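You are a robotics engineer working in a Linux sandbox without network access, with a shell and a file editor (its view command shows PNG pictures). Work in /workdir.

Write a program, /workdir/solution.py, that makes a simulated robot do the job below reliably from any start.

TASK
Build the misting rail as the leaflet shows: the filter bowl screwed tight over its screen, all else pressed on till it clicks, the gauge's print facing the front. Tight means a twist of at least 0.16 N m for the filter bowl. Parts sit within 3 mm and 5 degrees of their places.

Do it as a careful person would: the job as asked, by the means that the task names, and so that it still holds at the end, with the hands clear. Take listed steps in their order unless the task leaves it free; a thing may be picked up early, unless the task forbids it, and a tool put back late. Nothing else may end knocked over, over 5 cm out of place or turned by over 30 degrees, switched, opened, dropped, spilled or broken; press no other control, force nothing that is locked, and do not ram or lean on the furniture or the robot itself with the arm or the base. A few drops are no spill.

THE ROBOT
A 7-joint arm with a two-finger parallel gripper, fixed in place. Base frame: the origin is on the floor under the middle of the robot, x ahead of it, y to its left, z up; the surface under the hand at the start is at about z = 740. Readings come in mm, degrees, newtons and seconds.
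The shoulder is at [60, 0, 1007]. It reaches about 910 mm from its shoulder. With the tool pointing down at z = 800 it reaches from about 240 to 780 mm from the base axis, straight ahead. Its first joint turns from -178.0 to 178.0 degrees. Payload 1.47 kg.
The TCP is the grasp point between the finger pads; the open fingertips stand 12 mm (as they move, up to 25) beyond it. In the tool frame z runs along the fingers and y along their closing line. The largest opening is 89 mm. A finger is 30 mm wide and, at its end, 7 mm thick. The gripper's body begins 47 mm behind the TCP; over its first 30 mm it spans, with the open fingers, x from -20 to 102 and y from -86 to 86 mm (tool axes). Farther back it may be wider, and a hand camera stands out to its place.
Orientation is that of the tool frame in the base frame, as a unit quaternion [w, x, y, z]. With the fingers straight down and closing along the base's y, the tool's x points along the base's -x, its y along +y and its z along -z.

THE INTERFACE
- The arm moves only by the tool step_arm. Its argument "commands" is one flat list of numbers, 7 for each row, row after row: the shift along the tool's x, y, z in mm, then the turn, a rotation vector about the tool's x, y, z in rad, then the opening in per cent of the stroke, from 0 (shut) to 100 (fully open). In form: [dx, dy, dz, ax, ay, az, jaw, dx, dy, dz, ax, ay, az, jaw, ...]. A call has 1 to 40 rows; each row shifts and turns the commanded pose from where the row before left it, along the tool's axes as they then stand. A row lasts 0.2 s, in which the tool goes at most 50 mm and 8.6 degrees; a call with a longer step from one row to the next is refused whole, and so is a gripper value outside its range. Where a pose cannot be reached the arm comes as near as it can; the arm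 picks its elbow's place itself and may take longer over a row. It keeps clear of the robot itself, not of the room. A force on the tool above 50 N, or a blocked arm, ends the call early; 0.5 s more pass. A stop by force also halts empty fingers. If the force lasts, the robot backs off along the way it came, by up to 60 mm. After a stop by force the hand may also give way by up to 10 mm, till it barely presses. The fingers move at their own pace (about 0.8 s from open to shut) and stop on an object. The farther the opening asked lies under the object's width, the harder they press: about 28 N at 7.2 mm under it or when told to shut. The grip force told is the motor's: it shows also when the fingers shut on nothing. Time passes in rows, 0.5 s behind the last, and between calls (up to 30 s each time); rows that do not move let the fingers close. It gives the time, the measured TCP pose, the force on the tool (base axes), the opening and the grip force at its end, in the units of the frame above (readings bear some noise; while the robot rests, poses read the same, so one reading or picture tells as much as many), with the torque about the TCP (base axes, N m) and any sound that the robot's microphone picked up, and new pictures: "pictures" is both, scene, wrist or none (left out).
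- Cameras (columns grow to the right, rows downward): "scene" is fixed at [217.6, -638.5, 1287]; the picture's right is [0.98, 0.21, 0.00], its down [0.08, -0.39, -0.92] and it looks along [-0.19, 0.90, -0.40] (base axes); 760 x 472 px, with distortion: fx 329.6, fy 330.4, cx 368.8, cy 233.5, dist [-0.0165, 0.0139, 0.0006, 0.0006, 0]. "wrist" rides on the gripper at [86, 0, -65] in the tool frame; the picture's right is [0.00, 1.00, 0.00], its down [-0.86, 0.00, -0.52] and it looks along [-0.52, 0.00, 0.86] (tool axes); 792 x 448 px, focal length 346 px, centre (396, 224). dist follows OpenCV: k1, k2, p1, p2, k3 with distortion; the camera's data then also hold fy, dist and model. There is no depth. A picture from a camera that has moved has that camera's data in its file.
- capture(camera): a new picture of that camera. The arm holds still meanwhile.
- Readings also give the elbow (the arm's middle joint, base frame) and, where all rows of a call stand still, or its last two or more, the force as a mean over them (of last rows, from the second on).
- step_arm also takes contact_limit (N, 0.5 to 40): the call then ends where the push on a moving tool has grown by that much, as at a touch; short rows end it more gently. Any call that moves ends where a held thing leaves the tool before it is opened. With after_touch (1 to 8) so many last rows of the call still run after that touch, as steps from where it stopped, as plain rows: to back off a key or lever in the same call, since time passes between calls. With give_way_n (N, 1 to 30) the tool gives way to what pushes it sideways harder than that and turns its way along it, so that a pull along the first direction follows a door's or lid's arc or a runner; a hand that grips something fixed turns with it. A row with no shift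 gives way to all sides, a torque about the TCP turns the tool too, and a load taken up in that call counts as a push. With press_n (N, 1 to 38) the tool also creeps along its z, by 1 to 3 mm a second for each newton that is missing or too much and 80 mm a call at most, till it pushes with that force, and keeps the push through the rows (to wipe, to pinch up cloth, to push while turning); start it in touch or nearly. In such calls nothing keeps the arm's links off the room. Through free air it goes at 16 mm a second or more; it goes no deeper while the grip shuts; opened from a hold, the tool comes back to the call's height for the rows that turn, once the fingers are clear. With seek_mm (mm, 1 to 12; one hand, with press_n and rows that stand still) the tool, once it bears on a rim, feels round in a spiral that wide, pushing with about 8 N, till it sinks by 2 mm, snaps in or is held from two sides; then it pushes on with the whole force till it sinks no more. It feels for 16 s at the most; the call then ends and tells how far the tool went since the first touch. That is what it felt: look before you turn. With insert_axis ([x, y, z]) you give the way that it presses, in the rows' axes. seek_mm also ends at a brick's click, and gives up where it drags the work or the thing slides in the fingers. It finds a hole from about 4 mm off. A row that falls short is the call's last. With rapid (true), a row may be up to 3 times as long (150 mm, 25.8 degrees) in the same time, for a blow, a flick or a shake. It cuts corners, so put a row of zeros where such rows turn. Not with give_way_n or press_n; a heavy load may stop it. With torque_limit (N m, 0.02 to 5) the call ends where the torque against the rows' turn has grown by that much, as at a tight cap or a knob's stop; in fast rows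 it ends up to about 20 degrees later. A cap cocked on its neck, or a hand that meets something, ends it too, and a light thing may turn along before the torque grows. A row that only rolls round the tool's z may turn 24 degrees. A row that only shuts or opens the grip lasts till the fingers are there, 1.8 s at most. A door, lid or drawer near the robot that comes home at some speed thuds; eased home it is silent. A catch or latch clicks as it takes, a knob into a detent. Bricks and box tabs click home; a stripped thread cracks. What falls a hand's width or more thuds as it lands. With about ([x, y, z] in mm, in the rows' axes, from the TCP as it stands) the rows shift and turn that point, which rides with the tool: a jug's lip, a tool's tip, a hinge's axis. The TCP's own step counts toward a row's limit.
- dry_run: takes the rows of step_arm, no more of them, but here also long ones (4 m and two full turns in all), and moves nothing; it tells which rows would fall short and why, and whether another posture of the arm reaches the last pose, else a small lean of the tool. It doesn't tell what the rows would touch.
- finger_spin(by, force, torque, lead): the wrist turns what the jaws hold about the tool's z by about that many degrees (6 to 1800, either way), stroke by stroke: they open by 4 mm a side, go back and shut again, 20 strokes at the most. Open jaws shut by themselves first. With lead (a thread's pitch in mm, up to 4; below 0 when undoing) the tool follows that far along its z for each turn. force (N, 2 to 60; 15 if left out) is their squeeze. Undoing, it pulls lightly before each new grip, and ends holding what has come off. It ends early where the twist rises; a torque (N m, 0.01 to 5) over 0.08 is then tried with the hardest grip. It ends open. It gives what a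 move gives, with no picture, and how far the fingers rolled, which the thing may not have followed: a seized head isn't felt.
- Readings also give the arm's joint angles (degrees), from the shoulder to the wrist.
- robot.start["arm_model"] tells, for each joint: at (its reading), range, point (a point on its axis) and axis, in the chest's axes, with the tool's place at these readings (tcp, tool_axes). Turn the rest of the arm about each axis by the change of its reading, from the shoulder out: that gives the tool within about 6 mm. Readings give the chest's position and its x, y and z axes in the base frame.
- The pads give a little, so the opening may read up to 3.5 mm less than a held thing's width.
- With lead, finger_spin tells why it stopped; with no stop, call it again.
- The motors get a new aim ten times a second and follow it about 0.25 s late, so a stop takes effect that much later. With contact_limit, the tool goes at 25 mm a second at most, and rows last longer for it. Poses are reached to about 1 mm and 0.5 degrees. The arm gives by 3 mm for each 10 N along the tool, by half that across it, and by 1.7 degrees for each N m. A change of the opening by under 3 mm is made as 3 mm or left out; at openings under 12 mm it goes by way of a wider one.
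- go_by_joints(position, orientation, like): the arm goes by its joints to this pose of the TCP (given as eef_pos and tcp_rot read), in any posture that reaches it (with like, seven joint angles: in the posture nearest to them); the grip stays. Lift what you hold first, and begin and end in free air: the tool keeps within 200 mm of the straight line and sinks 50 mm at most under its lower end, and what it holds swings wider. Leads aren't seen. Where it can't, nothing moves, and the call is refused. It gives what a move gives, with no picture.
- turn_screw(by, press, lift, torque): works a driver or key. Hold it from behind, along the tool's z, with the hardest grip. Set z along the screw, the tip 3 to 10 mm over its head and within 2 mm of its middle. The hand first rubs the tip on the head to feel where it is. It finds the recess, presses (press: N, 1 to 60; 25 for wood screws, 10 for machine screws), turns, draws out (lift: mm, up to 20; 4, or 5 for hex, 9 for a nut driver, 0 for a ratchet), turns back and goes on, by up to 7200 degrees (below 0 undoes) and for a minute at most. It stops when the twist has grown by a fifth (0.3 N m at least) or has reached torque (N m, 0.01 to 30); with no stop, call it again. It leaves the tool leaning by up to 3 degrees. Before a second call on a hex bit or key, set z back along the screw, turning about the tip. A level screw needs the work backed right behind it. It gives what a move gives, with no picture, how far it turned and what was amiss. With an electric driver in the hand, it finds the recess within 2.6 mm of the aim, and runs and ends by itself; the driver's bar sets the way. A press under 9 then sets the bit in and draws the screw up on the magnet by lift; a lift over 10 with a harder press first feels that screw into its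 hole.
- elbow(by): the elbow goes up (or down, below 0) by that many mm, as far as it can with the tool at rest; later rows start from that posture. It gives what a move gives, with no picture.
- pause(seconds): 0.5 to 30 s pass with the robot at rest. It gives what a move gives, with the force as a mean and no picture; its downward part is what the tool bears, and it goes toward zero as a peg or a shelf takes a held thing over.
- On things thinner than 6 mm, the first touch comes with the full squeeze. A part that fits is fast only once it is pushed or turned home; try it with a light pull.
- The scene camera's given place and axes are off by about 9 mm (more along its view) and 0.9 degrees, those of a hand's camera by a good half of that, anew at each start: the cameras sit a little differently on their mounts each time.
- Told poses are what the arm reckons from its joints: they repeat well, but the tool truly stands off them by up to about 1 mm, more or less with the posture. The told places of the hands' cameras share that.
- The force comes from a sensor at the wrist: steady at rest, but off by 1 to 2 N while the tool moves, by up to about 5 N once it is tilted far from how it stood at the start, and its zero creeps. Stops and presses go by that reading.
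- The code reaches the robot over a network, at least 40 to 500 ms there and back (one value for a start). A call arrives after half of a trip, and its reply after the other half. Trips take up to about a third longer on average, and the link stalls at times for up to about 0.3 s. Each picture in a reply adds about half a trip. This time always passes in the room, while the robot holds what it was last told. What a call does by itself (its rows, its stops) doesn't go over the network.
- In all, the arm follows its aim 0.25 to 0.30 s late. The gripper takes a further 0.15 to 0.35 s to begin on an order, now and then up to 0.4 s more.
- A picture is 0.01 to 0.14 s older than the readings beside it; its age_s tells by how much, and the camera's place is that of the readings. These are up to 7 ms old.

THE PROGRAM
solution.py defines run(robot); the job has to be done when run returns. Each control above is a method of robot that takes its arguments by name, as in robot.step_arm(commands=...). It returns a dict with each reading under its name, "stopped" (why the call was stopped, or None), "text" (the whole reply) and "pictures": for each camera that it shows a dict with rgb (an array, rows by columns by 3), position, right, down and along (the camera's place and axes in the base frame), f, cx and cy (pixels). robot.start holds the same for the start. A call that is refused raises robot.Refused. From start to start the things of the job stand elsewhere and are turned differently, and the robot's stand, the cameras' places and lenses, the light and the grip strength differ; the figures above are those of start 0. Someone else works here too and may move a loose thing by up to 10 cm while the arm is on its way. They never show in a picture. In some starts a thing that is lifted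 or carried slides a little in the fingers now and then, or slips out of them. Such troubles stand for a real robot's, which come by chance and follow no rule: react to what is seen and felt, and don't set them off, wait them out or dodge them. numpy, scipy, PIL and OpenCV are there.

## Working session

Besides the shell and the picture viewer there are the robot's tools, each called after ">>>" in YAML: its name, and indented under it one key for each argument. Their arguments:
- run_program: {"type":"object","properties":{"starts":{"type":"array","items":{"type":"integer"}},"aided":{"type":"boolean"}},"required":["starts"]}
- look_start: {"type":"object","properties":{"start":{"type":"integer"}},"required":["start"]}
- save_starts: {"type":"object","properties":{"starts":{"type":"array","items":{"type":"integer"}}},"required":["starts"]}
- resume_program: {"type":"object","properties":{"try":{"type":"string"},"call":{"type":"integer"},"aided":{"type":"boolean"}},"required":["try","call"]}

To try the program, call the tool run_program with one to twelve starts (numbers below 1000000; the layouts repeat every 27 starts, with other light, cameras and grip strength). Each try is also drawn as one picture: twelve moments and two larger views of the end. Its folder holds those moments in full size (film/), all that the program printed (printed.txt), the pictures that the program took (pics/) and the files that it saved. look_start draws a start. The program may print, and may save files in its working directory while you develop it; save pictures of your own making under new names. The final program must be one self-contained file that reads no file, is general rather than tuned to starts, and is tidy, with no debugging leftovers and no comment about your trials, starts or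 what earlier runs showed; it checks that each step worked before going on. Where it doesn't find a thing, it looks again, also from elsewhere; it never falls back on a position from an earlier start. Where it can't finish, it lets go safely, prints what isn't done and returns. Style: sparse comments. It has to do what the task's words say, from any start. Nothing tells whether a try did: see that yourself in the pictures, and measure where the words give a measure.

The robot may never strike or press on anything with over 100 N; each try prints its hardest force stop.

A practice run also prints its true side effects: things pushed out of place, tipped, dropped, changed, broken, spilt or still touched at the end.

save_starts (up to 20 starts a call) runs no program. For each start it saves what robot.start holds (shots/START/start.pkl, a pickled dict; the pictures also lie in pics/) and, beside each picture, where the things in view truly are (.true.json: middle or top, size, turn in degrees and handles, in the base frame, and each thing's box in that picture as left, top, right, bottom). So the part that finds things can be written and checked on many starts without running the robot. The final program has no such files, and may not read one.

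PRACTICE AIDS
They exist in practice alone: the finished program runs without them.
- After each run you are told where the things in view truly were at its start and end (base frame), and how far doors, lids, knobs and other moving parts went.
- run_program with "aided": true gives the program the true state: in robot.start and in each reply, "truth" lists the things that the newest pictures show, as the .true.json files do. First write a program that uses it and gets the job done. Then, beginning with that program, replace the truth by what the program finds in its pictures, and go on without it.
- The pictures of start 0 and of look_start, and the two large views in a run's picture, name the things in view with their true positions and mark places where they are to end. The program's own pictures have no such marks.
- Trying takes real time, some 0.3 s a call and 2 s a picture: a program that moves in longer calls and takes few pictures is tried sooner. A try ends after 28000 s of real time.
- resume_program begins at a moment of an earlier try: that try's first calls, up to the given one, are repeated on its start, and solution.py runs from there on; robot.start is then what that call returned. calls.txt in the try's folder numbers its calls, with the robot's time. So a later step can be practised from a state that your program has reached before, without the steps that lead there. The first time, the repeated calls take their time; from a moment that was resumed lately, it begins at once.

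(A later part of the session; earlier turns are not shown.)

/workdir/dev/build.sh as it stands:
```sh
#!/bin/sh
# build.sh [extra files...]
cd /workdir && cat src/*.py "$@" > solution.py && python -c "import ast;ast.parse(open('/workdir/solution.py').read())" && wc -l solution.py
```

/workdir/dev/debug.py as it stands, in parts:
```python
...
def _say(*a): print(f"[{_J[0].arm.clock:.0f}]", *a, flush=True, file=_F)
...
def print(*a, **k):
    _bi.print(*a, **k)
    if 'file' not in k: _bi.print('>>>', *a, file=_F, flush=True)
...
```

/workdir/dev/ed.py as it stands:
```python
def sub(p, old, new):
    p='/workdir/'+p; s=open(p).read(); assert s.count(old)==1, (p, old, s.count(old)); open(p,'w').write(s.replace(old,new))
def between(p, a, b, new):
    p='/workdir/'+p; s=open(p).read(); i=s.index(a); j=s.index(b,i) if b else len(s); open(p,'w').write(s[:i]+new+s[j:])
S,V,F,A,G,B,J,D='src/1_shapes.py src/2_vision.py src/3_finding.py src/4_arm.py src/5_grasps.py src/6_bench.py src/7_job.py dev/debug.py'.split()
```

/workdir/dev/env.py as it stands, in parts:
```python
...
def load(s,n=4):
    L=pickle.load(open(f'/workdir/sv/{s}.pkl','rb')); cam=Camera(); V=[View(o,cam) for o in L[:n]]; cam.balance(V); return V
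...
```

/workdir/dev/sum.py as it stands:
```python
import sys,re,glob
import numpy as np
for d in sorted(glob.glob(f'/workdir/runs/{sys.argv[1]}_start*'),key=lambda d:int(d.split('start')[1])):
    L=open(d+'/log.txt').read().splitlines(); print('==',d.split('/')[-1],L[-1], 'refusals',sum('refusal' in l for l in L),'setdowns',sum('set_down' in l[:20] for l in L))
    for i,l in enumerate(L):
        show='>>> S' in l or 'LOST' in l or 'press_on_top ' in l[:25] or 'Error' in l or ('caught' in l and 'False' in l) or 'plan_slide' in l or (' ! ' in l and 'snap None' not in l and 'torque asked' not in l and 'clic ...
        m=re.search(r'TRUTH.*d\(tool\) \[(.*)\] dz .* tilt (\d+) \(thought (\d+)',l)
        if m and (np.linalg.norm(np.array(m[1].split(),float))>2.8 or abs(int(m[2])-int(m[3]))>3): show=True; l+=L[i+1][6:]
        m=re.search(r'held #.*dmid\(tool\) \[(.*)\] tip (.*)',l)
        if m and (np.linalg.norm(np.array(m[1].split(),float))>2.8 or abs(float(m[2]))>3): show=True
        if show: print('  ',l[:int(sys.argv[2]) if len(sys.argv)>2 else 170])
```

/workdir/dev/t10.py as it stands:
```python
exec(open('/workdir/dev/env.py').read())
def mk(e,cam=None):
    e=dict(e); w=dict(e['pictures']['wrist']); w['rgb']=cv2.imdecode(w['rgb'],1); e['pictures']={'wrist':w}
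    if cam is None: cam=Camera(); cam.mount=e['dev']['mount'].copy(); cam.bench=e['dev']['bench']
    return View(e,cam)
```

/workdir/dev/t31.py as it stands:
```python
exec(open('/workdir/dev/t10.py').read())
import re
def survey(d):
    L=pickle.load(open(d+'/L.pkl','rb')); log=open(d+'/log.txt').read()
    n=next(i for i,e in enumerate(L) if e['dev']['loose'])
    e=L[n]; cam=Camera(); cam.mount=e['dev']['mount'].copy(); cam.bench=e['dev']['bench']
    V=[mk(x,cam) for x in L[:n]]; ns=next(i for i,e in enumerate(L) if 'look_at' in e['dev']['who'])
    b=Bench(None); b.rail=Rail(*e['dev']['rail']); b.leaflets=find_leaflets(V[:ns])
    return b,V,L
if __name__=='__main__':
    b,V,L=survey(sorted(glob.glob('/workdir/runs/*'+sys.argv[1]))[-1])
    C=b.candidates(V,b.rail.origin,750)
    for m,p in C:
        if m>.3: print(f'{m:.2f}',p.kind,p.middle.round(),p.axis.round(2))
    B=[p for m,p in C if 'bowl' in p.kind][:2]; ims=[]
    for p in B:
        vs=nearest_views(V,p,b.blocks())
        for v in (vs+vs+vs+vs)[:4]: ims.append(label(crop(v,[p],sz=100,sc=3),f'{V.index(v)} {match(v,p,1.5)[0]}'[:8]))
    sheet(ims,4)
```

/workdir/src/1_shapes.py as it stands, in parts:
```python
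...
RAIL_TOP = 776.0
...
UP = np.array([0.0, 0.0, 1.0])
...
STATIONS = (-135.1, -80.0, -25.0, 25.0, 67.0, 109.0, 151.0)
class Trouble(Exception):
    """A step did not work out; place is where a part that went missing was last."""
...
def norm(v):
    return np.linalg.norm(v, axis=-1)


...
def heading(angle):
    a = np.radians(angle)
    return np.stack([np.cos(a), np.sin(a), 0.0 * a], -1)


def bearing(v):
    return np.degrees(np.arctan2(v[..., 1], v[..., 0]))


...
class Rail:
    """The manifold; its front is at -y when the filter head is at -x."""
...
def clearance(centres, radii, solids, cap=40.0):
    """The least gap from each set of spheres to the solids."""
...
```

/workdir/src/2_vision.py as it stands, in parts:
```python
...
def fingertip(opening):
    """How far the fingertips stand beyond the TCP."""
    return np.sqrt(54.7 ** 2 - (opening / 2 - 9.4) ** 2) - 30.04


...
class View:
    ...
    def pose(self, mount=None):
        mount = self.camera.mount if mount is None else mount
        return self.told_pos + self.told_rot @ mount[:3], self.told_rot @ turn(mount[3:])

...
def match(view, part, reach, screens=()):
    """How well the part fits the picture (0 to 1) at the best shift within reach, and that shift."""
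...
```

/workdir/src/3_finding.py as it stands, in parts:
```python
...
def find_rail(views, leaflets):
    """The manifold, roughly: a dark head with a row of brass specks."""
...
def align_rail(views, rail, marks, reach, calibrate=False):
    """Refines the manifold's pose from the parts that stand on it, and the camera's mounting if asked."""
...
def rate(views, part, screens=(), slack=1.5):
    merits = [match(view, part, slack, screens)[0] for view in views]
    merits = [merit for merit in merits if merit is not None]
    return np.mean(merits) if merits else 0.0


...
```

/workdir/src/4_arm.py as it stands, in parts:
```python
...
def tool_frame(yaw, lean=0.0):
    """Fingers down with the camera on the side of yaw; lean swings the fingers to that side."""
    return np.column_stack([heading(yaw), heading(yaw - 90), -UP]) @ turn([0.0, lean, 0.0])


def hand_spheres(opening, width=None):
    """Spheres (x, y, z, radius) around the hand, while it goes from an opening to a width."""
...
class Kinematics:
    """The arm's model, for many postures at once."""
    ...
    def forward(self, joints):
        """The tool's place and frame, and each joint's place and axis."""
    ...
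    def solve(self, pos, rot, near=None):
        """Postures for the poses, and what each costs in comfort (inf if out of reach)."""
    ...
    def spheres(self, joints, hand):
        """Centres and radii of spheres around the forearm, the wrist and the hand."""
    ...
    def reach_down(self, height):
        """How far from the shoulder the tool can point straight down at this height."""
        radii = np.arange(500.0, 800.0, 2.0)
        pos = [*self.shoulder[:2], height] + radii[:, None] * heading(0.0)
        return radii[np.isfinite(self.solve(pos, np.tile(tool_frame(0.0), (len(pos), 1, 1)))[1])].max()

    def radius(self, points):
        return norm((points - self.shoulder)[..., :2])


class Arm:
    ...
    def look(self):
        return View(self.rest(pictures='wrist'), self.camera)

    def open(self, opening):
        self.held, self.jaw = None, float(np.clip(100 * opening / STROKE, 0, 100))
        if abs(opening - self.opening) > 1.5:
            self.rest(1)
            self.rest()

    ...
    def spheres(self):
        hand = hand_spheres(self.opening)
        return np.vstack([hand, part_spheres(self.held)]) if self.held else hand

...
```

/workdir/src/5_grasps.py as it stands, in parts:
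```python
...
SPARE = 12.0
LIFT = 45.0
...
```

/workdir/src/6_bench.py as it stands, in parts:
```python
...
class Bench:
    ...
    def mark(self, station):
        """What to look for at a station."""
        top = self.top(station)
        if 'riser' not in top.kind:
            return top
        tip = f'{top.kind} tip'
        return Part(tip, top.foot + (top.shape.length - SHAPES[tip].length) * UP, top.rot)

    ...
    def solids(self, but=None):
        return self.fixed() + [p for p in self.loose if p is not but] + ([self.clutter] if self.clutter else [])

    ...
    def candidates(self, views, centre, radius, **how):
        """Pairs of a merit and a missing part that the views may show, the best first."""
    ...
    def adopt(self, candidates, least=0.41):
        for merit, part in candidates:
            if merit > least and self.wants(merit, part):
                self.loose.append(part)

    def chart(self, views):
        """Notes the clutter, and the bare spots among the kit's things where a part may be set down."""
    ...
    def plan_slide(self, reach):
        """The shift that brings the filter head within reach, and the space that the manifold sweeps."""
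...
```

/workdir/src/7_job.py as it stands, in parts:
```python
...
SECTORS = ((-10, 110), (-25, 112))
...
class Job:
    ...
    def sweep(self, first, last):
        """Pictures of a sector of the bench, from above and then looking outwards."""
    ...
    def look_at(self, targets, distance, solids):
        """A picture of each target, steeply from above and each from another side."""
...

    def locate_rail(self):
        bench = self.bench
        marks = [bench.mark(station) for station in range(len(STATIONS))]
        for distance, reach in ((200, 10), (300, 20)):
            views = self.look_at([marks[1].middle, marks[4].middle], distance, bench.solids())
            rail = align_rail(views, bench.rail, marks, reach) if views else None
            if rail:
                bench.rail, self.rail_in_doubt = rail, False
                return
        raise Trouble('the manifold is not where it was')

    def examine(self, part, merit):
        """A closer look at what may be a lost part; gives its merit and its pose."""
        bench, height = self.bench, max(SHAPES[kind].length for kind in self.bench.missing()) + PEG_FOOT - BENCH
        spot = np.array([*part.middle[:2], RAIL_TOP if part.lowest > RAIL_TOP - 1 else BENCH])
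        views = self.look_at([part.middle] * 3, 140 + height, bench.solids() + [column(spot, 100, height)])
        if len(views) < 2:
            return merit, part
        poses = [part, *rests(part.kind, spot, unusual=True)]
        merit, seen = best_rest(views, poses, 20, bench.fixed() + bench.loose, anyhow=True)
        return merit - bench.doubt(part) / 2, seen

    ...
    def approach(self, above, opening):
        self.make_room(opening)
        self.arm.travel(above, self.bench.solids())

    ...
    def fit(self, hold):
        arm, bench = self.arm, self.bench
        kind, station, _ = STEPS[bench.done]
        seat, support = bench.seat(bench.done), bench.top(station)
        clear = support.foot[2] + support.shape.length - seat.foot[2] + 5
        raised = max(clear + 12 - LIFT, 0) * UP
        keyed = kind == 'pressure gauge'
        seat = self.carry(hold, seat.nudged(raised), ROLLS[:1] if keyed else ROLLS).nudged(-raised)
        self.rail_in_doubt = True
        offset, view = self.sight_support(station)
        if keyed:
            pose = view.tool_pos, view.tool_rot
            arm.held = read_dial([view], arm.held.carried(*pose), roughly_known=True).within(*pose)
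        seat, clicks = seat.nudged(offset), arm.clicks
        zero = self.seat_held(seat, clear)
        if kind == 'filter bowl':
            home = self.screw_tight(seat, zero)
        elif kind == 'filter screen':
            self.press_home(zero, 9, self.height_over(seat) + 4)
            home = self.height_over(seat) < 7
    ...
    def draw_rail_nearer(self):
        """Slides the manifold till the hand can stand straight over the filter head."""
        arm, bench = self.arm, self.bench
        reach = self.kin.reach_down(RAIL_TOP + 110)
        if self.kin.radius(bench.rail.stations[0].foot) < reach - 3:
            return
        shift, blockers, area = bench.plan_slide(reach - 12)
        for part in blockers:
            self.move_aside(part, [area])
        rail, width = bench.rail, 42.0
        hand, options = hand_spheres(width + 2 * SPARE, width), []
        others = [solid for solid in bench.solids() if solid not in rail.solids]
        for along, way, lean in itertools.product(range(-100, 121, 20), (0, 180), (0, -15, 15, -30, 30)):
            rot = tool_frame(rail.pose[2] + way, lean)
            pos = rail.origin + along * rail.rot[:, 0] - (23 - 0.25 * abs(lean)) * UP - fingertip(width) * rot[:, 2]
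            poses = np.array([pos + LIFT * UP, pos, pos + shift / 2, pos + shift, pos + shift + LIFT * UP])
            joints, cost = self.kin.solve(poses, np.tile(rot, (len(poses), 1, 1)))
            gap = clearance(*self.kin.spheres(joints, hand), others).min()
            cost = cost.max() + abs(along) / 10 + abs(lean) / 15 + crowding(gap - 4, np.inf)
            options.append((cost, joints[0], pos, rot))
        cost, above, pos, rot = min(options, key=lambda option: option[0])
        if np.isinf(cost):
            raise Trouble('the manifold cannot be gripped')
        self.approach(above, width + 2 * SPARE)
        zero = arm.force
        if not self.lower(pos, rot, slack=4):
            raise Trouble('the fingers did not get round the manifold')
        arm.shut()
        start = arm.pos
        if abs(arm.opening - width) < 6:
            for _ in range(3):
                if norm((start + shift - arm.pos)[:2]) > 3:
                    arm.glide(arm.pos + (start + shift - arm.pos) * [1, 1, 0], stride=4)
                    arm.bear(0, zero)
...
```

```bash
cd /workdir && python3 dev/sum.py 060 170; for r in 060_start293 059_start286 059_start283 059_start281; do echo == $r; grep -B3 -A4 "not where it was" runs/$r/log.txt | cut -c1-170; done
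```

```text
== 060_start287 [1026] END done 12 cpu 66 refusals 3 setdowns 1
== 060_start288 [930] END done 12 cpu 66 refusals 4 setdowns 2
   [626] caught  -> False z 788.4 
== 060_start289 [1030] END done 12 cpu 67 refusals 1 setdowns 1
== 060_start290 [1189] END done 12 cpu 106 refusals 3 setdowns 4
   [106] plan_slide (696.00) -> ([-45.   5.   0.] (orange nozzle@[553.5 264.5 750. ]/[-0.64, 0.77, 0.0]) .)  
== 060_start291 [1284] END done 12 cpu 111 refusals 2 setdowns 7
   [104] plan_slide (696.00) -> ([-15. -35.   0.] () .)  
   [1006] caught  -> False z 839.9 
== 060_start292 [1095] END done 12 cpu 71 refusals 2 setdowns 4
   [100] plan_slide (696.00) -> ([-45. -65.   0.] (blue nozzle@[619.7  91.7 750. ]/[-0.3, 0.95, 0.0] orange nozzle@[587.  166.4 750. ]/[0.49, 0.87, 0.0]) .)  
== 060_start293 [1036] END done 12 cpu 86 refusals 3 setdowns 2
   >>> Setback: the filter bowl is not where it was seen.
== 060_start293
[195] set_down  -> None filter bowl@[424.7 257.3 759.3]/[0.71, 0.71, 0.0] 
[195] plan (filter bowl@[424.7 257.3 759.3]/[0.71, 0.71, 0.0] filter bowl@[667.1 186.1 777. ] ()) -> (hold(60,w38,c0.4) . . filter bowl@[444. 276. 740.])  
[204] sight  -> (0.25 filter bowl@[458.3 295.5 759.3]/[-0.71, -0.7, 0.0]) #24 
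>>> Setback: the filter bowl is not where it was seen.
[210]   feel False left [-1.2 -0.5 -0.9] F [ 0.7 -0.1 -0.4]
[248] examine (filter bowl@[448.6 233.9 759.3]/[0.69, 0.72, 0.0] 0.50) -> (0.52 filter bowl@[448.5 233.9 759.3]/[0.7, 0.72, 0.0]) #30 4s
[248] adopt  -> None [] 
[248] plan (filter bowl@[448.5 233.9 759.3]/[0.7, 0.72, 0.0] filter bowl@[667.1 186.1 777. ] ()) -> (hold(60,w38,c0.7) . . filter bowl@[444. 276. 740.])  
== 059_start286
[838]   bear 0.5: moved [0. 0. 0.] F [1.7 0.4 0.4] 0s
[844] plan (blue nozzle@[466.9 -78.1 750. ]/[-0.95, 0.31, 0.0] blue nozzle@[576.   44.5 871. ] ()) -> (hold(90,w20,c1.2) . . None)  
[856] sight  -> (0.00 None) #48 
>>> Setback: the blue nozzle is not where it was seen.
[892] examine (blue nozzle@[553.3 -48.1 750. ]/[-0.92, 0.39, 0.0] 0.72) -> (0.74 blue nozzle@[553.7 -48.  750. ]/[-0.93, 0.38, 0.0]) #54 3s
[892] adopt  -> None [] 
[892] plan (blue nozzle@[553.7 -48.  750. ]/[-0.93, 0.38, 0.0] blue nozzle@[576.   44.5 871. ] ()) -> (hold(75,w20,c1.1) . . None)  
[902] sight  -> (0.72 blue nozzle@[553.1 -47.7 750. ]/[-0.92, 0.38, 0.0]) #55 
== 059_start283
[839]   bear 0.5: moved [0. 0. 0.] F [ 0.4 -0.8  1.1] 0s
[843] plan (blue nozzle@[575.   95.7 750. ]/[-0.38, -0.92, 0.0] blue nozzle@[739.7 -44.6 871. ] ()) -> (hold(75,w20,c1.1) . . None)  
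[849] sight  -> (0.00 None) #59 
>>> Setback: the blue nozzle is not where it was seen.
[880] examine (blue nozzle@[531.3   8.9 750. ]/[-0.34, -0.94, 0.0] 0.69) -> (0.76 blue nozzle@[531.2   9.  750. ]/[-0.33, -0.94, 0.0]) #65 3s
[880] adopt  -> None [] 
[880] plan (blue nozzle@[531.2   9.  750. ]/[-0.33, -0.94, 0.0] blue nozzle@[739.7 -44.6 871. ] ()) -> (hold(75,w20,c1.1) . . None)  
[889] sight  -> (0.81 blue nozzle@[530.9   8.3 750. ]/[-0.33, -0.94, 0.0]) #66 
== 059_start281
[1042]   bear 0.5: moved [0. 0. 0.] F [1.6 0.6 1.1] 0s
[1046] plan (blue nozzle@[451.3 -23.3 750. ]/[-0.75, -0.66, 0.0] blue nozzle@[675.3 172.3 871. ] ()) -> (hold(90,w20,c0.8) . . None)  
[1056] sight  -> (0.00 None) #62 
>>> Setback: the blue nozzle is not where it was seen.
[1092] examine (blue nozzle@[471.  -86.5 750. ]/[-0.6, -0.8, 0.0] 0.66) -> (0.76 blue nozzle@[470.7 -86.8 750. ]/[-0.61, -0.8, 0.0]) #68 4s
[1092] adopt  -> None [] 
[1092] plan (blue nozzle@[470.7 -86.8 750. ]/[-0.61, -0.8, 0.0] blue nozzle@[675.3 172.3 871. ] ()) -> (hold(75,w20,c1.1) . . None)  
[1102] sight  -> (0.77 blue nozzle@[470.8 -87.1 750. ]/[-0.61, -0.79, 0.0]) #69 
```

```bash
cd /workdir && cat runs/0[3-6]*/printed.txt | grep Setback | sort | uniq -c | sort -rn | head -30; cat dev/x1.py | head -50; cat > dev/t35.py <<'EOF'
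exec(open('/workdir/dev/t10.py').read())
for d in sorted(glob.glob('/workdir/runs/0[56]*_start*')):
    try: L=pickle.load(open(d+'/L.pkl','rb'))
    except Exception: continue
    I=[i for i,e in enumerate(L) if 'draw_rail_nearer' in e['dev']['who'] and 'look_at' in e['dev']['who'] and 'take' not in e['dev']['who']]
    if not I: continue
    V=[mk(L[i]) for i in I[-2:]]; rail=Rail(*L[I[-1]+1]['dev']['rail']); old=Rail(*L[I[-1]]['dev']['rail'])
    cam=V[0].camera; V[1].camera=cam
    out=[]
    for sh in (42,-42,55,84):
        r0=Rail(*(rail.pose+sh*heading(rail.pose[2]))); r=align_rail(V,r0,r0.stations,10); out.append(r and (round(norm(r.pose[:2]-rail.pose[:2])),round(rate(V,r.stations[0]),2)))
    print(d[-12:],len(I),'head',[(m:=match(v,rail.stations[0],1.5)[0]) and round(m,2) for v in V],'shifted',out,flush=True)
EOF
timeout 500 python3 dev/t35.py
```

```text
     40 Setback: the short riser had to be dragged clear.
     32 Setback: the short riser was not found.
     32 Setback: TEST dropped the long riser.
     27 Setback: the long riser had to be dragged clear.
     25 Setback: TEST dropped the short riser.
     21 Setback: TEST dropped the orange nozzle.
     20 Setback: the filter bowl cannot be taken where it was seen.
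     17 Setback: the filter bowl is not where it was seen.
     15 Setback: the orange nozzle was not found.
     14 Setback: the filter screen is not where it was seen.
     12 Setback: there is no way to take the long riser.
     11 Setback: the long riser is not where it was seen.
     11 Setback: the blue nozzle is not where it was seen.
     10 Setback: there is no way to take the short riser.
     10 Setback: the orange nozzle is not where it was seen.
     10 Setback: the filter screen was not found.
     10 Setback: no grasp of the filter screen was found.
     10 Setback: dropped the short riser.
     10 Setback: dropped the orange nozzle.
     10 Setback: dropped the long riser.
     10 Setback: dropped the blue nozzle.
      8 Setback: there is no way to take the orange nozzle.
      8 Setback: the long riser has moved.
      7 Setback: the valve wheel is not where it was seen.
      7 Setback: the pressure gauge is not where it was seen.
      7 Setback: the long riser left the fingers.
      7 Setback: the filter bowl was not found.
      6 Setback: TEST dropped the filter screen.
      6 Setback: TEST dropped the filter bowl.
      5 Setback: there is no way to take the pressure gauge.

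_hi = Arm.hemmed_in
def _h(self, way, zero):
    p = self.pos; fs = []
    _nd = self.nudge
    def nd(s): _nd(s); fs.append(round(float((zero - self.force) @ way), 1))
    self.nudge = nd; r = _hi(self, way, zero); del self.nudge
    _say('   hemmed', r, fs); return r
Arm.hemmed_in = _h
_sd0 = Job.seat_held
def _sd1(self, seat, clear):
    z = _sd0(self, seat, clear); _say('  height', round(self.height_over(seat), 1)); self.caught(z); return z
Job.seat_held = _sd1
_ph0 = Job.press_home
Job.press_home = lambda self, zero, force, depth: _ph0(self, zero, 8 if force == 30 else force, depth)
050_start226 2 head [0.82, None] shifted [(42, np.float64(0.05)), (42, np.float64(0.02)), (55, np.float64(0.03)), (84, np.float64(0.01))]
050_start227 2 head [0.85, 0.8] shifted [(42, np.float64(0.05)), (42, np.float64(0.04)), (42, np.float64(0.05)), (84, np.float64(0.03))]
050_start228 2 head [0.83, None] shifted [None, (42, np.float64(0.01)), None, None]
050_start230 2 head [0.85, None] shifted [(42, np.float64(0.01)), None, None, None]
052_start236 2 head [0.85, 0.78] shifted [(42, np.float64(0.04)), (42, np.float64(0.03)), (50, np.float64(0.06)), (84, np.float64(0.03))]
052_start237 2 head [0.81, None] shifted [(42, np.float64(0.03)), None, None, None]
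052_start238 2 head [0.84, 0.78] shifted [(42, np.float64(0.02)), (42, np.float64(0.03)), (42, np.float64(0.02)), (84, np.float64(0.03))]
053_start241 2 head [0.85, 0.81] shifted [(42, np.float64(0.05)), (42, np.float64(0.07)), (42, np.float64(0.05)), (84, np.float64(0.04))]
053_start244 2 head [0.87, 0.81] shifted [(42, np.float64(0.05)), (42, np.float64(0.04)), (50, np.float64(0.07)), (84, np.float64(0.04))]
054_start249 2 head [0.85, 0.78] shifted [(42, np.float64(0.05)), (42, np.float64(0.07)), (50, np.float64(0.08)), (84, np.float64(0.04))]
054_start252 2 head [0.81, None] shifted [(42, np.float64(0.01)), None, None, None]
055_start253 2 head [0.84, 0.79] shifted [(42, np.float64(0.05)), (42, np.float64(0.18)), (50, np.float64(0.08)), (84, np.float64(0.05))]
055_start254 2 head [0.86, 0.76] shifted [(42, np.float64(0.04)), (42, np.float64(0.05)), (42, np.float64(0.04)), (84, np.float64(0.04))]
055_start255 2 head [0.85, 0.78] shifted [(42, np.float64(0.05)), (42, np.float64(0.04)), (50, np.float64(0.07)), (84, np.float64(0.05))]
055_start257 2 head [0.82, None] shifted [(42, np.float64(0.01)), (50, np.float64(0.05)), None, (84, np.float64(0.02))]
056_start263 2 head [0.84, 0.78] shifted [(42, np.float64(0.06)), (42, np.float64(0.04)), (42, np.float64(0.06)), (84, np.float64(0.04))]
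056_start264 2 head [0.83, None] shifted [None, None, None, (84, np.float64(0.04))]
056_start265 2 head [0.76, 0.78] shifted [(42, np.float64(0.03)), (42, np.float64(0.03)), (42, np.float64(0.03)), (84, np.float64(0.02))]
057_start268 2 head [0.86, 0.78] shifted [(42, np.float64(0.04)), (42, np.float64(0.06)), (42, np.float64(0.04)), (84, np.float64(0.03))]
057_start271 2 head [0.84, 0.76] shifted [(42, np.float64(0.05)), (42, np.float64(0.04)), (42, np.float64(0.05)), (84, np.float64(0.04))]
058_start276 2 head [0.79, None] shifted [(42, np.float64(0.01)), None, None, None]
058_start279 2 head [0.81, None] shifted [(42, np.float64(0.01)), (50, np.float64(0.06)), None, (84, np.float64(0.01))]
059_start280 2 head [0.84, 0.8] shifted [(42, np.float64(0.05)), (42, np.float64(0.08)), (50, np.float64(0.08)), (84, np.float64(0.04))]
059_start281 2 head [0.83, None] shifted [(42, np.float64(0.01)), None, None, (84, np.float64(0.03))]
059_start282 2 head [0.78, None] shifted [None, (42, np.float64(0.01)), None, (84, np.float64(0.03))]
059_start284 2 head [0.87, 0.8] shifted [(42, np.float64(0.06)), (42, np.float64(0.05)), (50, np.float64(0.07)), (84, np.float64(0.04))]
060_start290 2 head [0.86, 0.8] shifted [(42, np.float64(0.06)), (42, np.float64(0.03)), (50, np.float64(0.07)), (84, np.float64(0.04))]
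060_start291 2 head [0.85, 0.76] shifted [(42, np.float64(0.05)), (42, np.float64(0.05)), (42, np.float64(0.05)), (84, np.float64(0.04))]
060_start292 2 head [0.83, None] shifted [None, None, None, (84, np.float64(0.02))]
```

```bash
cd /workdir && python3 - <<'EOF'
exec(open('/workdir/dev/ed.py').read())
between(J,"    def locate_rail(self):","    def examine(",'''    def locate_rail(self):
        """Finds the manifold near where it was; while it is bare, it may have been moved farther."""
        bench = self.bench
        for distance, reach, anew in ((200, 10, False), (300, 20, False), (260, 20, True)):
            if anew and not bench.done:
                bench.rail = find_rail(self.sweep(*SECTORS[1]), bench.leaflets) or bench.rail
            marks = [bench.mark(station) for station in range(len(STATIONS))]
            views = self.look_at([marks[1].middle, marks[4].middle], distance, bench.solids())
            rail = align_rail(views, bench.rail, marks, reach) if views else None
            # Bare spigots look alike, so the head has to fit too.
            if rail and (bench.done or rate(views, rail.stations[0]) > 0.25):
                bench.rail, self.rail_in_doubt = rail, False
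                return
        raise Trouble('the manifold is not where it was')

''')
sub(J,"""        self.approach(above, width + 2 * SPARE)
        zero = arm.force
""","""        self.approach(above, width + 2 * SPARE)
        zero, self.rail_in_doubt = arm.force, True
""")
EOF
cat > dev/x6.py <<'EOF'

_sv = Job.survey
def _sv2(self):
    _sv(self); p = self.bench.rail.pose
    far = self.kin.radius(self.bench.rail.stations[0].foot) > 690
    out = heading(bearing(self.bench.rail.origin))
    d = (42 * heading(p[2]) * np.sign(heading(p[2]) @ out) if p[1] > 300 else 30 * out + [0, 40, 8]) if far else np.array([-50., 55, -10])
    self.bench.rail = Rail(*(p + d)); _say('TEST rail off by', d)
Job.survey = _sv2
_fit = Job.fit
def _fit2(self, hold):
    _fit(self, hold)
    self.locate_rail()
    v = [self.arm.look()]
    v = self.look_at([self.bench.mark(1).middle], 200, self.bench.solids())
    _say('TEST head with screen on', rate(v, self.bench.rail.stations[0])); self.setbacks = 99; raise Trouble('TEST end')
Job.fit = _fit2
EOF
dev/build.sh dev/debug.py dev/x6.py
```

```text
2356 solution.py
```

>>> run_program:
  starts: [286,291,280]

```text
start 286: the program ran to its end; ended at 1221 s after 635 calls; force stops 0; side effects: none; picture: runs/061_start286/film.png
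truly, at the start (base frame, mm): mist manifold middle [608.0, 194.0, 768.0], turned -102.0 degrees; filter screen middle [405.0, 380.0, 757.0], turned -87.0 degrees; filter bowl middle [601.0, 456.0, 767.0], turned -117.0 degrees; valve wheel middle [446.0, 208.0, 753.0], turned 57.0 degrees; pressure gauge middle [466.0, 352.0, 755.0], turned 126.0 degrees; long riser middle [411.0, 119.0, 808.0], turned -96.0 degrees; blue nozzle middle [595.0, -78.0, 750.0], turned 67.0 degrees; short riser middle [397.0, -12.0, 788.0], turned -96.0 degrees; orange nozzle middle [470.0, -11.0, 750.0], turned 114.0 degrees; short riser middle [402.0, 31.0, 788.0], turned -96.0 degrees; orange nozzle middle [471.0, -127.0, 750.0], turned -31.0 degrees; long riser middle [407.0, 75.0, 808.0], turned -96.0 degrees; blue nozzle middle [453.0, -75.0, 750.0], turned 162.0 degrees; peg strip middle [404.0, 53.0, 753.0], turned -96.0 degrees; blue seedling pot middle [428.0, 610.0, 787.0], turned 9.0 degrees; pink seedling pot middle [528.0, 625.0, 787.0], turned -9.0 degrees
truly, at the end (base frame, mm): mist manifold middle [607.0, 194.0, 768.0], turned -102.0 degrees; filter screen middle [634.0, 323.0, 801.0], turned -138.0 degrees; filter bowl middle [635.0, 323.0, 804.0], turned -124.0 degrees; valve wheel middle [623.0, 270.0, 789.0], turned 35.0 degrees; pressure gauge middle [612.0, 216.0, 791.0], turned -102.0 degrees; long riser middle [602.0, 167.0, 830.0], turned -99.0 degrees; blue nozzle middle [602.0, 167.0, 885.0], turned 108.0 degrees; short riser middle [593.0, 126.0, 810.0], turned -79.0 degrees; orange nozzle middle [584.0, 85.0, 845.0], turned -96.0 degrees; short riser middle [584.0, 85.0, 810.0], turned -109.0 degrees; orange nozzle middle [593.0, 126.0, 845.0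], turned -173.0 degrees; long riser middle [575.0, 44.0, 830.0], turned -107.0 degrees; blue nozzle middle [576.0, 44.0, 885.0], turned -103.0 degrees
Setback: the filter screen does not go onto its place.
Setback: TEST end.
Setback: TEST end.
Setback: TEST end.
Setback: TEST end.
Setback: TEST end.
Setback: TEST end.
Setback: TEST end.
Setback: TEST end.
Setback: TEST end.
Setback: TEST end.
Setback: TEST end.
Setback: TEST end.
The misting rail is built.

start 291: the program ran to its end; ended at 1417 s after 770 calls; force stops 0; side effects: none; picture: runs/061_start291/film.png
truly, at the start (base frame, mm): mist manifold middle [622.0, 329.0, 768.0], turned -90.0 degrees; filter screen middle [654.0, 550.0, 757.0], turned -155.0 degrees; filter bowl middle [718.0, 559.0, 759.0], turned -9.0 degrees; valve wheel middle [478.0, 489.0, 753.0], turned 112.0 degrees; pressure gauge middle [493.0, 562.0, 755.0], turned -139.0 degrees; long riser middle [526.0, 415.0, 808.0], turned -99.0 degrees; blue nozzle middle [701.0, 214.0, 750.0], turned 149.0 degrees; short riser middle [506.0, 285.0, 788.0], turned -99.0 degrees; orange nozzle middle [412.0, 151.0, 750.0], turned -101.0 degrees; short riser middle [512.0, 328.0, 788.0], turned -99.0 degrees; orange nozzle middle [443.0, 49.0, 750.0], turned -135.0 degrees; long riser middle [519.0, 372.0, 808.0], turned -99.0 degrees; blue nozzle middle [449.0, 316.0, 750.0], turned -106.0 degrees; pale slat middle [623.0, -245.0, 747.0], turned 1.0 degrees; pale slat middle [623.0, -295.0, 747.0], turned -1.0 degrees; pale slat middle [623.0, -345.0, 747.0], turned -1.0 degrees
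truly, at the end (base frame, mm): mist manifold middle [610.0, 259.0, 768.0], turned -89.0 degrees; filter screen middle [607.0, 391.0, 801.0], turned -82.0 degrees; filter bowl middle [608.0, 391.0, 804.0], turned -44.0 degrees; valve wheel middle [609.0, 336.0, 789.0], turned 123.0 degrees; pressure gauge middle [609.0, 281.0, 791.0], turned -90.0 degrees; long riser middle [612.0, 105.0, 830.0], turned -137.0 degrees; blue nozzle middle [612.0, 105.0, 885.0], turned -109.0 degrees; short riser middle [611.0, 189.0, 810.0], turned -108.0 degrees; orange nozzle middle [611.0, 147.0, 845.0], turned -90.0 degrees; short riser middle [611.0, 147.0, 810.0], turned -88.0 degrees; orange nozzle middle [611.0, 189.0, 845.0], turned -157.0 degrees; long riser middle [610.0, 231.0, 830.0], turned -119.0 degrees; blue nozzle middle [610.0, 231.0, 885.0], turned 120.0 degrees
Setback: TEST end.
Setback: no clear way for the arm.
Setback: TEST end.
Setback: TEST end.
Setback: TEST end.
Setback: TEST end.
Setback: TEST end.
Setback: TEST end.
Setback: TEST end.
Setback: TEST end.
Setback: TEST end.
Setback: TEST end.
Setback: TEST end.
The misting rail is built.

start 280: the program ran to its end; ended at 192 s after 83 calls; force stops 0; side effects: none; picture: runs/061_start280/film.png
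truly, at the start (base frame, mm): mist manifold middle [757.0, 119.0, 768.0], turned -79.0 degrees; filter screen middle [577.0, 408.0, 757.0], turned 154.0 degrees; filter bowl middle [732.0, 355.0, 759.0], turned 28.0 degrees; valve wheel middle [639.0, 342.0, 753.0], turned 73.0 degrees; pressure gauge middle [588.0, 270.0, 755.0], turned 31.0 degrees; long riser middle [611.0, 117.0, 808.0], turned -87.0 degrees; blue nozzle middle [860.0, -111.0, 750.0], turned 179.0 degrees; short riser middle [617.0, -15.0, 788.0], turned -87.0 degrees; orange nozzle middle [629.0, -116.0, 750.0], turned -148.0 degrees; short riser middle [615.0, 29.0, 788.0], turned -87.0 degrees; orange nozzle middle [540.0, -25.0, 750.0], turned -44.0 degrees; long riser middle [613.0, 73.0, 808.0], turned -87.0 degrees; blue nozzle middle [711.0, -100.0, 750.0], turned 35.0 degrees; peg strip middle [614.0, 51.0, 753.0], turned -87.0 degrees
truly, at the end (base frame, mm): mist manifold middle [757.0, 119.0, 768.0], turned -79.0 degrees; filter screen middle [577.0, 408.0, 757.0], turned 154.0 degrees; filter bowl middle [575.0, 190.0, 759.0], turned -45.0 degrees; valve wheel middle [639.0, 342.0, 753.0], turned 73.0 degrees; pressure gauge middle [588.0, 270.0, 755.0], turned 31.0 degrees; long riser middle [611.0, 117.0, 808.0], turned -87.0 degrees; blue nozzle middle [860.0, -111.0, 750.0], turned 179.0 degrees; short riser middle [617.0, -15.0, 788.0], turned -87.0 degrees; orange nozzle middle [629.0, -116.0, 750.0], turned -148.0 degrees; short riser middle [615.0, 29.0, 788.0], turned -87.0 degrees; orange nozzle middle [540.0, -25.0, 750.0], turned -44.0 degrees; long riser middle [613.0, 73.0, 808.0], turned -87.0 degrees; blue nozzle middle [711.0, -100.0, 750.0], turned 35.0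 degrees; peg strip middle [614.0, 51.0, 753.0], turned -87.0 degrees
Setback: the manifold cannot be gripped.
Setback: the manifold cannot be gripped.
Setback: the manifold cannot be gripped.
Setback: the manifold cannot be gripped.
Setback: the manifold cannot be gripped.
Setback: the manifold cannot be gripped.
Setback: the manifold cannot be gripped.
Setback: the manifold cannot be gripped.
Setback: the manifold cannot be gripped.
Setback: the manifold cannot be gripped.
Not fitted: filter screen, filter bowl, valve wheel, pressure gauge, short riser, short riser, long riser, long riser, orange nozzle, orange nozzle, blue nozzle, blue nozzle
```

```bash
cd /workdir && for s in 286 291 280; do echo == $s; grep -vE "bear|shut|held #|sight  |LANDED|snap|press from" runs/061_start$s/log.txt | head -24 | cut -c1-170; done; grep -h "TEST head" runs/061_*/log.txt | tr '\n' ' ' | sed 's/TEST head with screen on//g' | cut -c1-700; grep -B6 "no clear way" runs/061_start291/log.txt | cut -c1-200
```

```text
== 286
[76] adopt  -> None [] 
[109] survey () -> None rail [607.8 192.1 257.9] mount [-1.  -0.2  7.1 -0.1  0.6  0.2] lf 2 spots 818 missing [] 30s
[109] TEST rail off by [-50.  55. -10.]
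[109] plan (filter screen@[404.5 381.7 740. ] filter screen@[608.7 372.3 784. ] ()) -> (hold(0,w19,c0.5) . . None)  
[148] sight_support  -> ([0. 0. 0.] .)  
[157]   feel False left [ 0.  -0.8  0.4] F [ 0.1  0.1 -0.2]
>>> Setback: the filter screen does not go onto its place.
[164]   feel False left [-0.4  0.1 -1. ] F [-0.1  0.2 -0.1]
[178]   feel True left [-0.4  0.1  9.3] F [-0.   0.2  0.2]
[183] set_down  -> None filter screen@[539.1   0.5 740. ] 
[183] put_back () -> None  
[261] locate_rail () -> None [607.8 192.2 257.9] 4s
[261] plan (filter screen@[539.1   0.5 740. ] filter screen@[636.2 324.3 784. ] ()) -> (hold(0,w19,c0.5) . . None)  
[287] sight_support  -> ([0.1 0.3 0. ] .)  
[296]   feel True left [0.3 0.3 5.7] F [-0.4  0.2  0. ]
[315] locate_rail () -> None [607.7 192.  257.9] 
[321] TEST head with screen on 0.5385610535331992
>>> Setback: TEST end.
[321] plan (filter bowl@[600.  457.8 740. ] filter bowl@[636.1 324.1 777. ] ()) -> (hold(0,w38,c0.4) . . None)  
[351] sight_support  -> ([-0.5 -0.8  0. ] .)  
[362]   feel True left [-0.1  0.1 11.9] F [0.3 0.3 0.2]
[402]   spin {'force': 15, 'by': 400, 'torque': 0.22, 'lead': 2.0} z 822.2 -> 820.6 {'stopped': None, 'ft_force': [-0.2, 0.4, 0.0], 'mean force': [-0.15, 0.35, -0.02], 'm
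[453]    ! None the twist at the wrist rose to the torque asked for
[453]   spin {'force': 15, 'by': 700, 'torque': 0.22, 'lead': 2.0} z 820.6 -> 816.9 {'stopped': 'the twist at the wrist rose to the torque asked for', 'ft_force': [-0.1, 
== 291
[77] adopt  -> None [] 
[103] survey () -> None rail [621.8 327.  269.9] mount [-6.9  4.2 -0.7  0.  -0.1 -0.2] lf 1 spots 777 missing [] 24s
[103] TEST rail off by [ 0.1 42.  -0. ]
[103] plan_slide (696.00) -> ([-10. -85.   0.] () .)  
[228] locate_rail () -> None [609.6 256.7 270.9] 5s
[228] plan (filter screen@[652.9 550.9 740. ] filter screen@[607.4 391.8 784. ] ()) -> (hold(30,w19,c1.8) . . None)  
[259] sight_support  -> ([ 0.2 -0.3  0. ] .)  
[268]   feel True left [-0.1  0.2  5.4] F [ 0.2 -0.2  0.2]
[284] locate_rail () -> None [609.5 256.9 271. ] 
[288] TEST head with screen on 0.44377451164206483
>>> Setback: TEST end.
[288] plan (filter bowl@[691.  563.9 759.3]/[0.99, -0.16, 0.0] filter bowl@[607.1 392.  777. ] ()) -> (hold(skew 150,w56,c5.0) . . filter bowl@[516.   57.  759.3]/[0.0, 1
[288] plan (long riser@[525.5 415.7 755. ] None (.)) -> (hold(0,w16,c1.9) . . long riser@[492. 132. 740.])  
[327]   feel True left [-0.3 -0.1  9.1] F [0.2 0.1 0.5]
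[332] set_down  -> None long riser@[491.7 132.6 740. ] 
[332] plan (filter bowl@[691.  563.9 759.3]/[0.99, -0.16, 0.0] filter bowl@[607.1 392.  777. ] ()) -> (hold(skew 150,w56,c5.0) . . filter bowl@[429.  432.  759.3]/[1.0, 0
[377]   feel True left [-0.2  0.2  9.8] F [ 0.3 -0.1  0.3]
[382] set_down  -> None filter bowl@[429.  432.5 759.3]/[1.0, 0.0, 0.0] 
[382] plan (filter bowl@[429.  432.5 759.3]/[1.0, 0.0, 0.0] filter bowl@[607.1 392.  777. ] ()) -> (hold(-90,w38,c0.5) . . filter bowl@[496.9 103.1 759.3]/[0.71, -0.71, 0
[398] plan (filter bowl@[429.9 423.7 759.3]/[0.92, 0.38, 0.0] filter bowl@[607.1 392.  777. ] ()) -> (hold(-90,w38,c0.5) . . filter bowl@[496.9 103.1 759.3]/[0.71, -0.71,
[436]   feel True left [0.3 0.  8.1] F [0.3 0.3 0.6]
[441] set_down  -> None filter bowl@[497.1 103.5 759.3]/[0.71, -0.71, 0.0] 
[441] plan (filter bowl@[497.1 103.5 759.3]/[0.71, -0.71, 0.0] filter bowl@[607.1 392.  777. ] ()) -> (hold(60,w38,c0.7) . . filter bowl@[492. 204. 740.])  
>>> Setback: no clear way for the arm.
== 280
[71] adopt  -> None [] 
[103] survey () -> None rail [757.3 116.3 281.2] mount [ 0.9 -2.4 -4.8  0.5  0.  -0.4] lf 2 spots 798 missing [] 31s
[103] TEST rail off by [29.7 44.6  8. ]
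[103] plan_slide (696.00) -> ([-65. -25.   0.] (filter bowl@[706.8 342.5 759.3]/[0.88, 0.48, 0.0]) .)  
[103] plan (filter bowl@[706.8 342.5 759.3]/[0.88, 0.48, 0.0] None (.)) -> (hold(skew 120,w65,c7.0) . . filter bowl@[595.1 211.1 759.3]/[-0.71, -0.71, 0.0])  
[141]   feel True left [-0.5 -0.6  9.6] F [ 0.3 -0.1  0.3]
[146] set_down  -> None filter bowl@[594.9 210.9 759.3]/[-0.71, -0.71, 0.0] 
>>> Setback: the manifold cannot be gripped.
[153] plan_slide (696.00) -> ([-65. -25.   0.] () .)  
>>> Setback: the manifold cannot be gripped.
[160] plan_slide (696.00) -> ([-65. -25.   0.] () .)  
>>> Setback: the manifold cannot be gripped.
[168] plan_slide (696.00) -> ([-65. -25.   0.] () .)  
>>> Setback: the manifold cannot be gripped.
[171] plan_slide (696.00) -> ([-65. -25.   0.] () .)  
>>> Setback: the manifold cannot be gripped.
[174] plan_slide (696.00) -> ([-65. -25.   0.] () .)  
>>> Setback: the manifold cannot be gripped.
[177] plan_slide (696.00) -> ([-65. -25.   0.] () .)  
>>> Setback: the manifold cannot be gripped.
[181] plan_slide (696.00) -> ([-65. -25.   0.] () .)  
>>> Setback: the manifold cannot be gripped.
[184] plan_slide (696.00) -> ([-65. -25.   0.] () .)  
>>> Setback: the manifold cannot be gripped.
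[321]  0.5385610535331992 [472]  0.2363279536993429 [537]  0.32704083151422386 [606]  0.24865065137388576 [672]  0.23460258929349043 [732]  0.22967750087838973 [794]  0.2866067012237124 [856]  0.33156871872267935 [956]  0.407491330135346 [1034]  0.2820015169124568 [1136]  0.28744442901098016 [1219]  0.2937428553426915 [288]  0.44377451164206483 [639]  0.41040395868322177 [704]  0.2991569944950505 [779]  0.34895052679283795 [838]  0.2782036914937312 [898]  0.35424576779175976 [962]  0.39627484310793043 [1031]  0.2758504847198445 [1127]  0.40592267755185246 [1219]  0.28148608789925444 [1334]  0.2396189108938782 [1415]  0.23180244009687168 
[436]   feel True left [0.3 0.  8.1] F [0.3 0.3 0.6]
[436]   bear 0.5: moved [0. 0. 0.] F [0.2 0.3 0.4] 0s
[441] set_down  -> None filter bowl@[497.1 103.5 759.3]/[0.71, -0.71, 0.0] 
[441] plan (filter bowl@[497.1 103.5 759.3]/[0.71, -0.71, 0.0] filter bowl@[607.1 392.  777. ] ()) -> (hold(60,w38,c0.7) . . filter bowl@[492. 204. 740.])  
[450] sight  -> (0.54 filter bowl@[499.4 103.4 759.3]/[0.71, -0.71, 0.0]) #54 
[462]   shut 37.7
>>> Setback: no clear way for the arm.
```

```bash
cd /workdir && grep -A14 "no clear way" runs/061_start291/log.txt | cut -c1-200; grep -l "no clear way" runs/*/printed.txt; cat dev/t25.py | head -30
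```

```text
>>> Setback: no clear way for the arm.
[470]   feel False left [-0.9 -0.3 -0.2] F [ 0.  -0.1 -0.2]
[478]   held #55 n1 m0.54 dmid(tool) [ 0.2 -0.1  0.2] tip 0.0
[486]   feel True left [ 0.1  0.3 10.4] F [-0.2 -0.3  0.2]
[486]   bear 0.5: moved [0. 0. 0.] F [-0.4 -0.2  0.2] 0s
[491] set_down  -> None filter bowl@[528.4  96.  740. ] 
[491] put_back () -> None  
[491] plan (filter bowl@[528.4  96.  740. ] filter bowl@[607.1 392.  777. ] ()) -> (hold(0,w38,c0.4) . . None)  
[500] sight  -> (0.48 filter bowl@[528.4  96.9 740. ]) #56 
[512]   shut 38.1
[518]   held #57 n1 m0.49 dmid(tool) [ 0.3 -0.1  0.3] tip 0.0
[522]   held #58 n1 m0.49 dmid(tool) [-0.1 -0.1 -0.1] tip 0.0
[522] sight_support  -> ([-0.1 -0.7  0. ] .)  
[532]   feel True left [ 0.9 -0.5 11.4] F [0.3 0.4 0.7]
[533]   bear 5: moved [0. 0. 0.] F [-1.9 -1.4  4.7] 1s
runs/027_start12/printed.txt
runs/061_start291/printed.txt
exec(open('/workdir/dev/t10.py').read())
d='/workdir/runs/055_start259'; L=pickle.load(open(d+'/L.pkl','rb'))
for i,e in enumerate(L[:20]): print(i,e['dev']['who'][-3:],e['dev']['mount'])
cam=Camera()
V=[mk(e,cam) for e in L[:12]]; cam.balance(V)
lf=find_leaflets(V); rough=find_rail(V,lf); print(rough.pose)
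C=[mk(e,cam) for e in L[12:15]]
ims=[]
for v in C:
    im=(255*(v.rgb[...,::-1]/255.)**.8).astype(np.uint8).copy()
    for p in rough.stations:
        m,sh=match(v,p,17); print(m,sh)
        c=v.project(p.middle); cv2.circle(im,tuple(int(x) for x in c),3,(0,255,0),-1)
        if m: cv2.circle(im,tuple(int(x) for x in c+sh),3,(0,0,255) if m>.3 else (255,0,0),-1)
    ims.append(im); print()
sheet(ims,2)
r=align_rail(C,rough,rough.stations,17,calibrate=True); print(r.pose,cam.mount)
```

```bash
cd /workdir && ls shots | head -3; cat > dev/t36.py <<'EOF'
exec(open('/workdir/dev/t31.py').read().split("if __name__")[0])
kin=Kinematics(pickle.load(open(sorted(glob.glob('/workdir/shots/*/start.pkl'))[0],'rb')))
reach=kin.reach_down(RAIL_TOP+110); seen=set()
R=[d for d in sorted(glob.glob('/workdir/runs/0[56]*_start*'))[::-1] if 'plan_slide' in open(d+'/log.txt').read() and '061' not in d]
for d in R[int(sys.argv[1])::2][:9]:
    b,V,L=survey(d); b.kin=kin; b.adopt(b.candidates(V,b.rail.origin,750)); b.chart(V)
    shift,blockers,area=b.plan_slide(reach-12)
    for p in blockers: b.loose.remove(p)
    rail,width=b.rail,42.; hand=hand_spheres(width+2*SPARE,width); others=[s for s in b.solids() if s not in rail.solids]; O=[]
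    for along, way, lean in itertools.product(range(-100, 121, 20), (0, 180), (0, -15, 15, -30, 30,-45,45)):
        rot = tool_frame(rail.pose[2] + way, lean)
        pos = rail.origin + along * rail.rot[:, 0] - (23 - 0.25 * abs(lean)) * UP - fingertip(width) * rot[:, 2]
        poses = np.array([pos + LIFT * UP, pos, pos + shift / 2, pos + shift, pos + shift + LIFT * UP])
        joints, cost = kin.solve(poses, np.tile(rot, (len(poses), 1, 1)))
        gap = clearance(*kin.spheres(joints, hand), others).min()
        O.append((cost.max(),gap,along,lean,norm(kin.forward(joints)[2][:,5]-kin.shoulder).max()))
    O=np.array(O); ok=np.isfinite(O[:,0])&(O[:,1]>5)&(abs(O[:,3])<40)
    print(d[-3:],int(d[-3:])%27,'reachable',np.isfinite(O[:,0]).sum(),'feasible',ok.sum(),'min wrist',O[ok,4].min().round() if ok.any() else None,'best gap',O[ok,1].max().round() if ok.any() else None,flush=True)
EOF
export OMP_NUM_THREADS=1 OPENBLAS_NUM_THREADS=1; (timeout 560 python3 dev/t36.py 0 & timeout 560 python3 dev/t36.py 1; wait)
```

```text
0
1
10
291 21 reachable 132 feasible 78 min wrist 498.0 best gap 29.0
292 22 reachable 103 feasible 69 min wrist 554.0 best gap 35.0
290 20 reachable 128 feasible 100 min wrist 493.0 best gap 40.0
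284 14 reachable 138 feasible 106 min wrist 559.0 best gap 40.0
282 12 reachable 110 feasible 86 min wrist 576.0 best gap 40.0
281 11 reachable 120 feasible 94 min wrist 573.0 best gap 40.0
280 10 reachable 88 feasible 58 min wrist 632.0 best gap 39.0
279 9 reachable 138 feasible 103 min wrist 574.0 best gap 40.0
276 6 reachable 138 feasible 106 min wrist 517.0 best gap 40.0
271 1 reachable 120 feasible 76 min wrist 452.0 best gap 40.0
268 25 reachable 120 feasible 94 min wrist 579.0 best gap 40.0
265 22 reachable 102 feasible 40 min wrist 553.0 best gap 36.0
264 21 reachable 128 feasible 76 min wrist 497.0 best gap 28.0
263 20 reachable 128 feasible 100 min wrist 494.0 best gap 40.0
255 12 reachable 110 feasible 86 min wrist 572.0 best gap 40.0
257 14 reachable 138 feasible 106 min wrist 561.0 best gap 40.0
254 11 reachable 120 feasible 94 min wrist 573.0 best gap 40.0
253 10 reachable 86 feasible 56 min wrist 634.0 best gap 40.0
```

```bash
cd /workdir && python3 - <<'EOF'
exec(open('/workdir/dev/ed.py').read())
sub(J,"        zero, self.rail_in_doubt = arm.force, True\n","        zero = arm.force\n")
sub(J,"""            return
        shift, blockers, area = bench.plan_slide(reach - 12)
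""","""            return
        self.rail_in_doubt = True
        shift, blockers, area = bench.plan_slide(reach - 12)
""")
EOF
dev/build.sh dev/debug.py
```

```text
2340 solution.py
```

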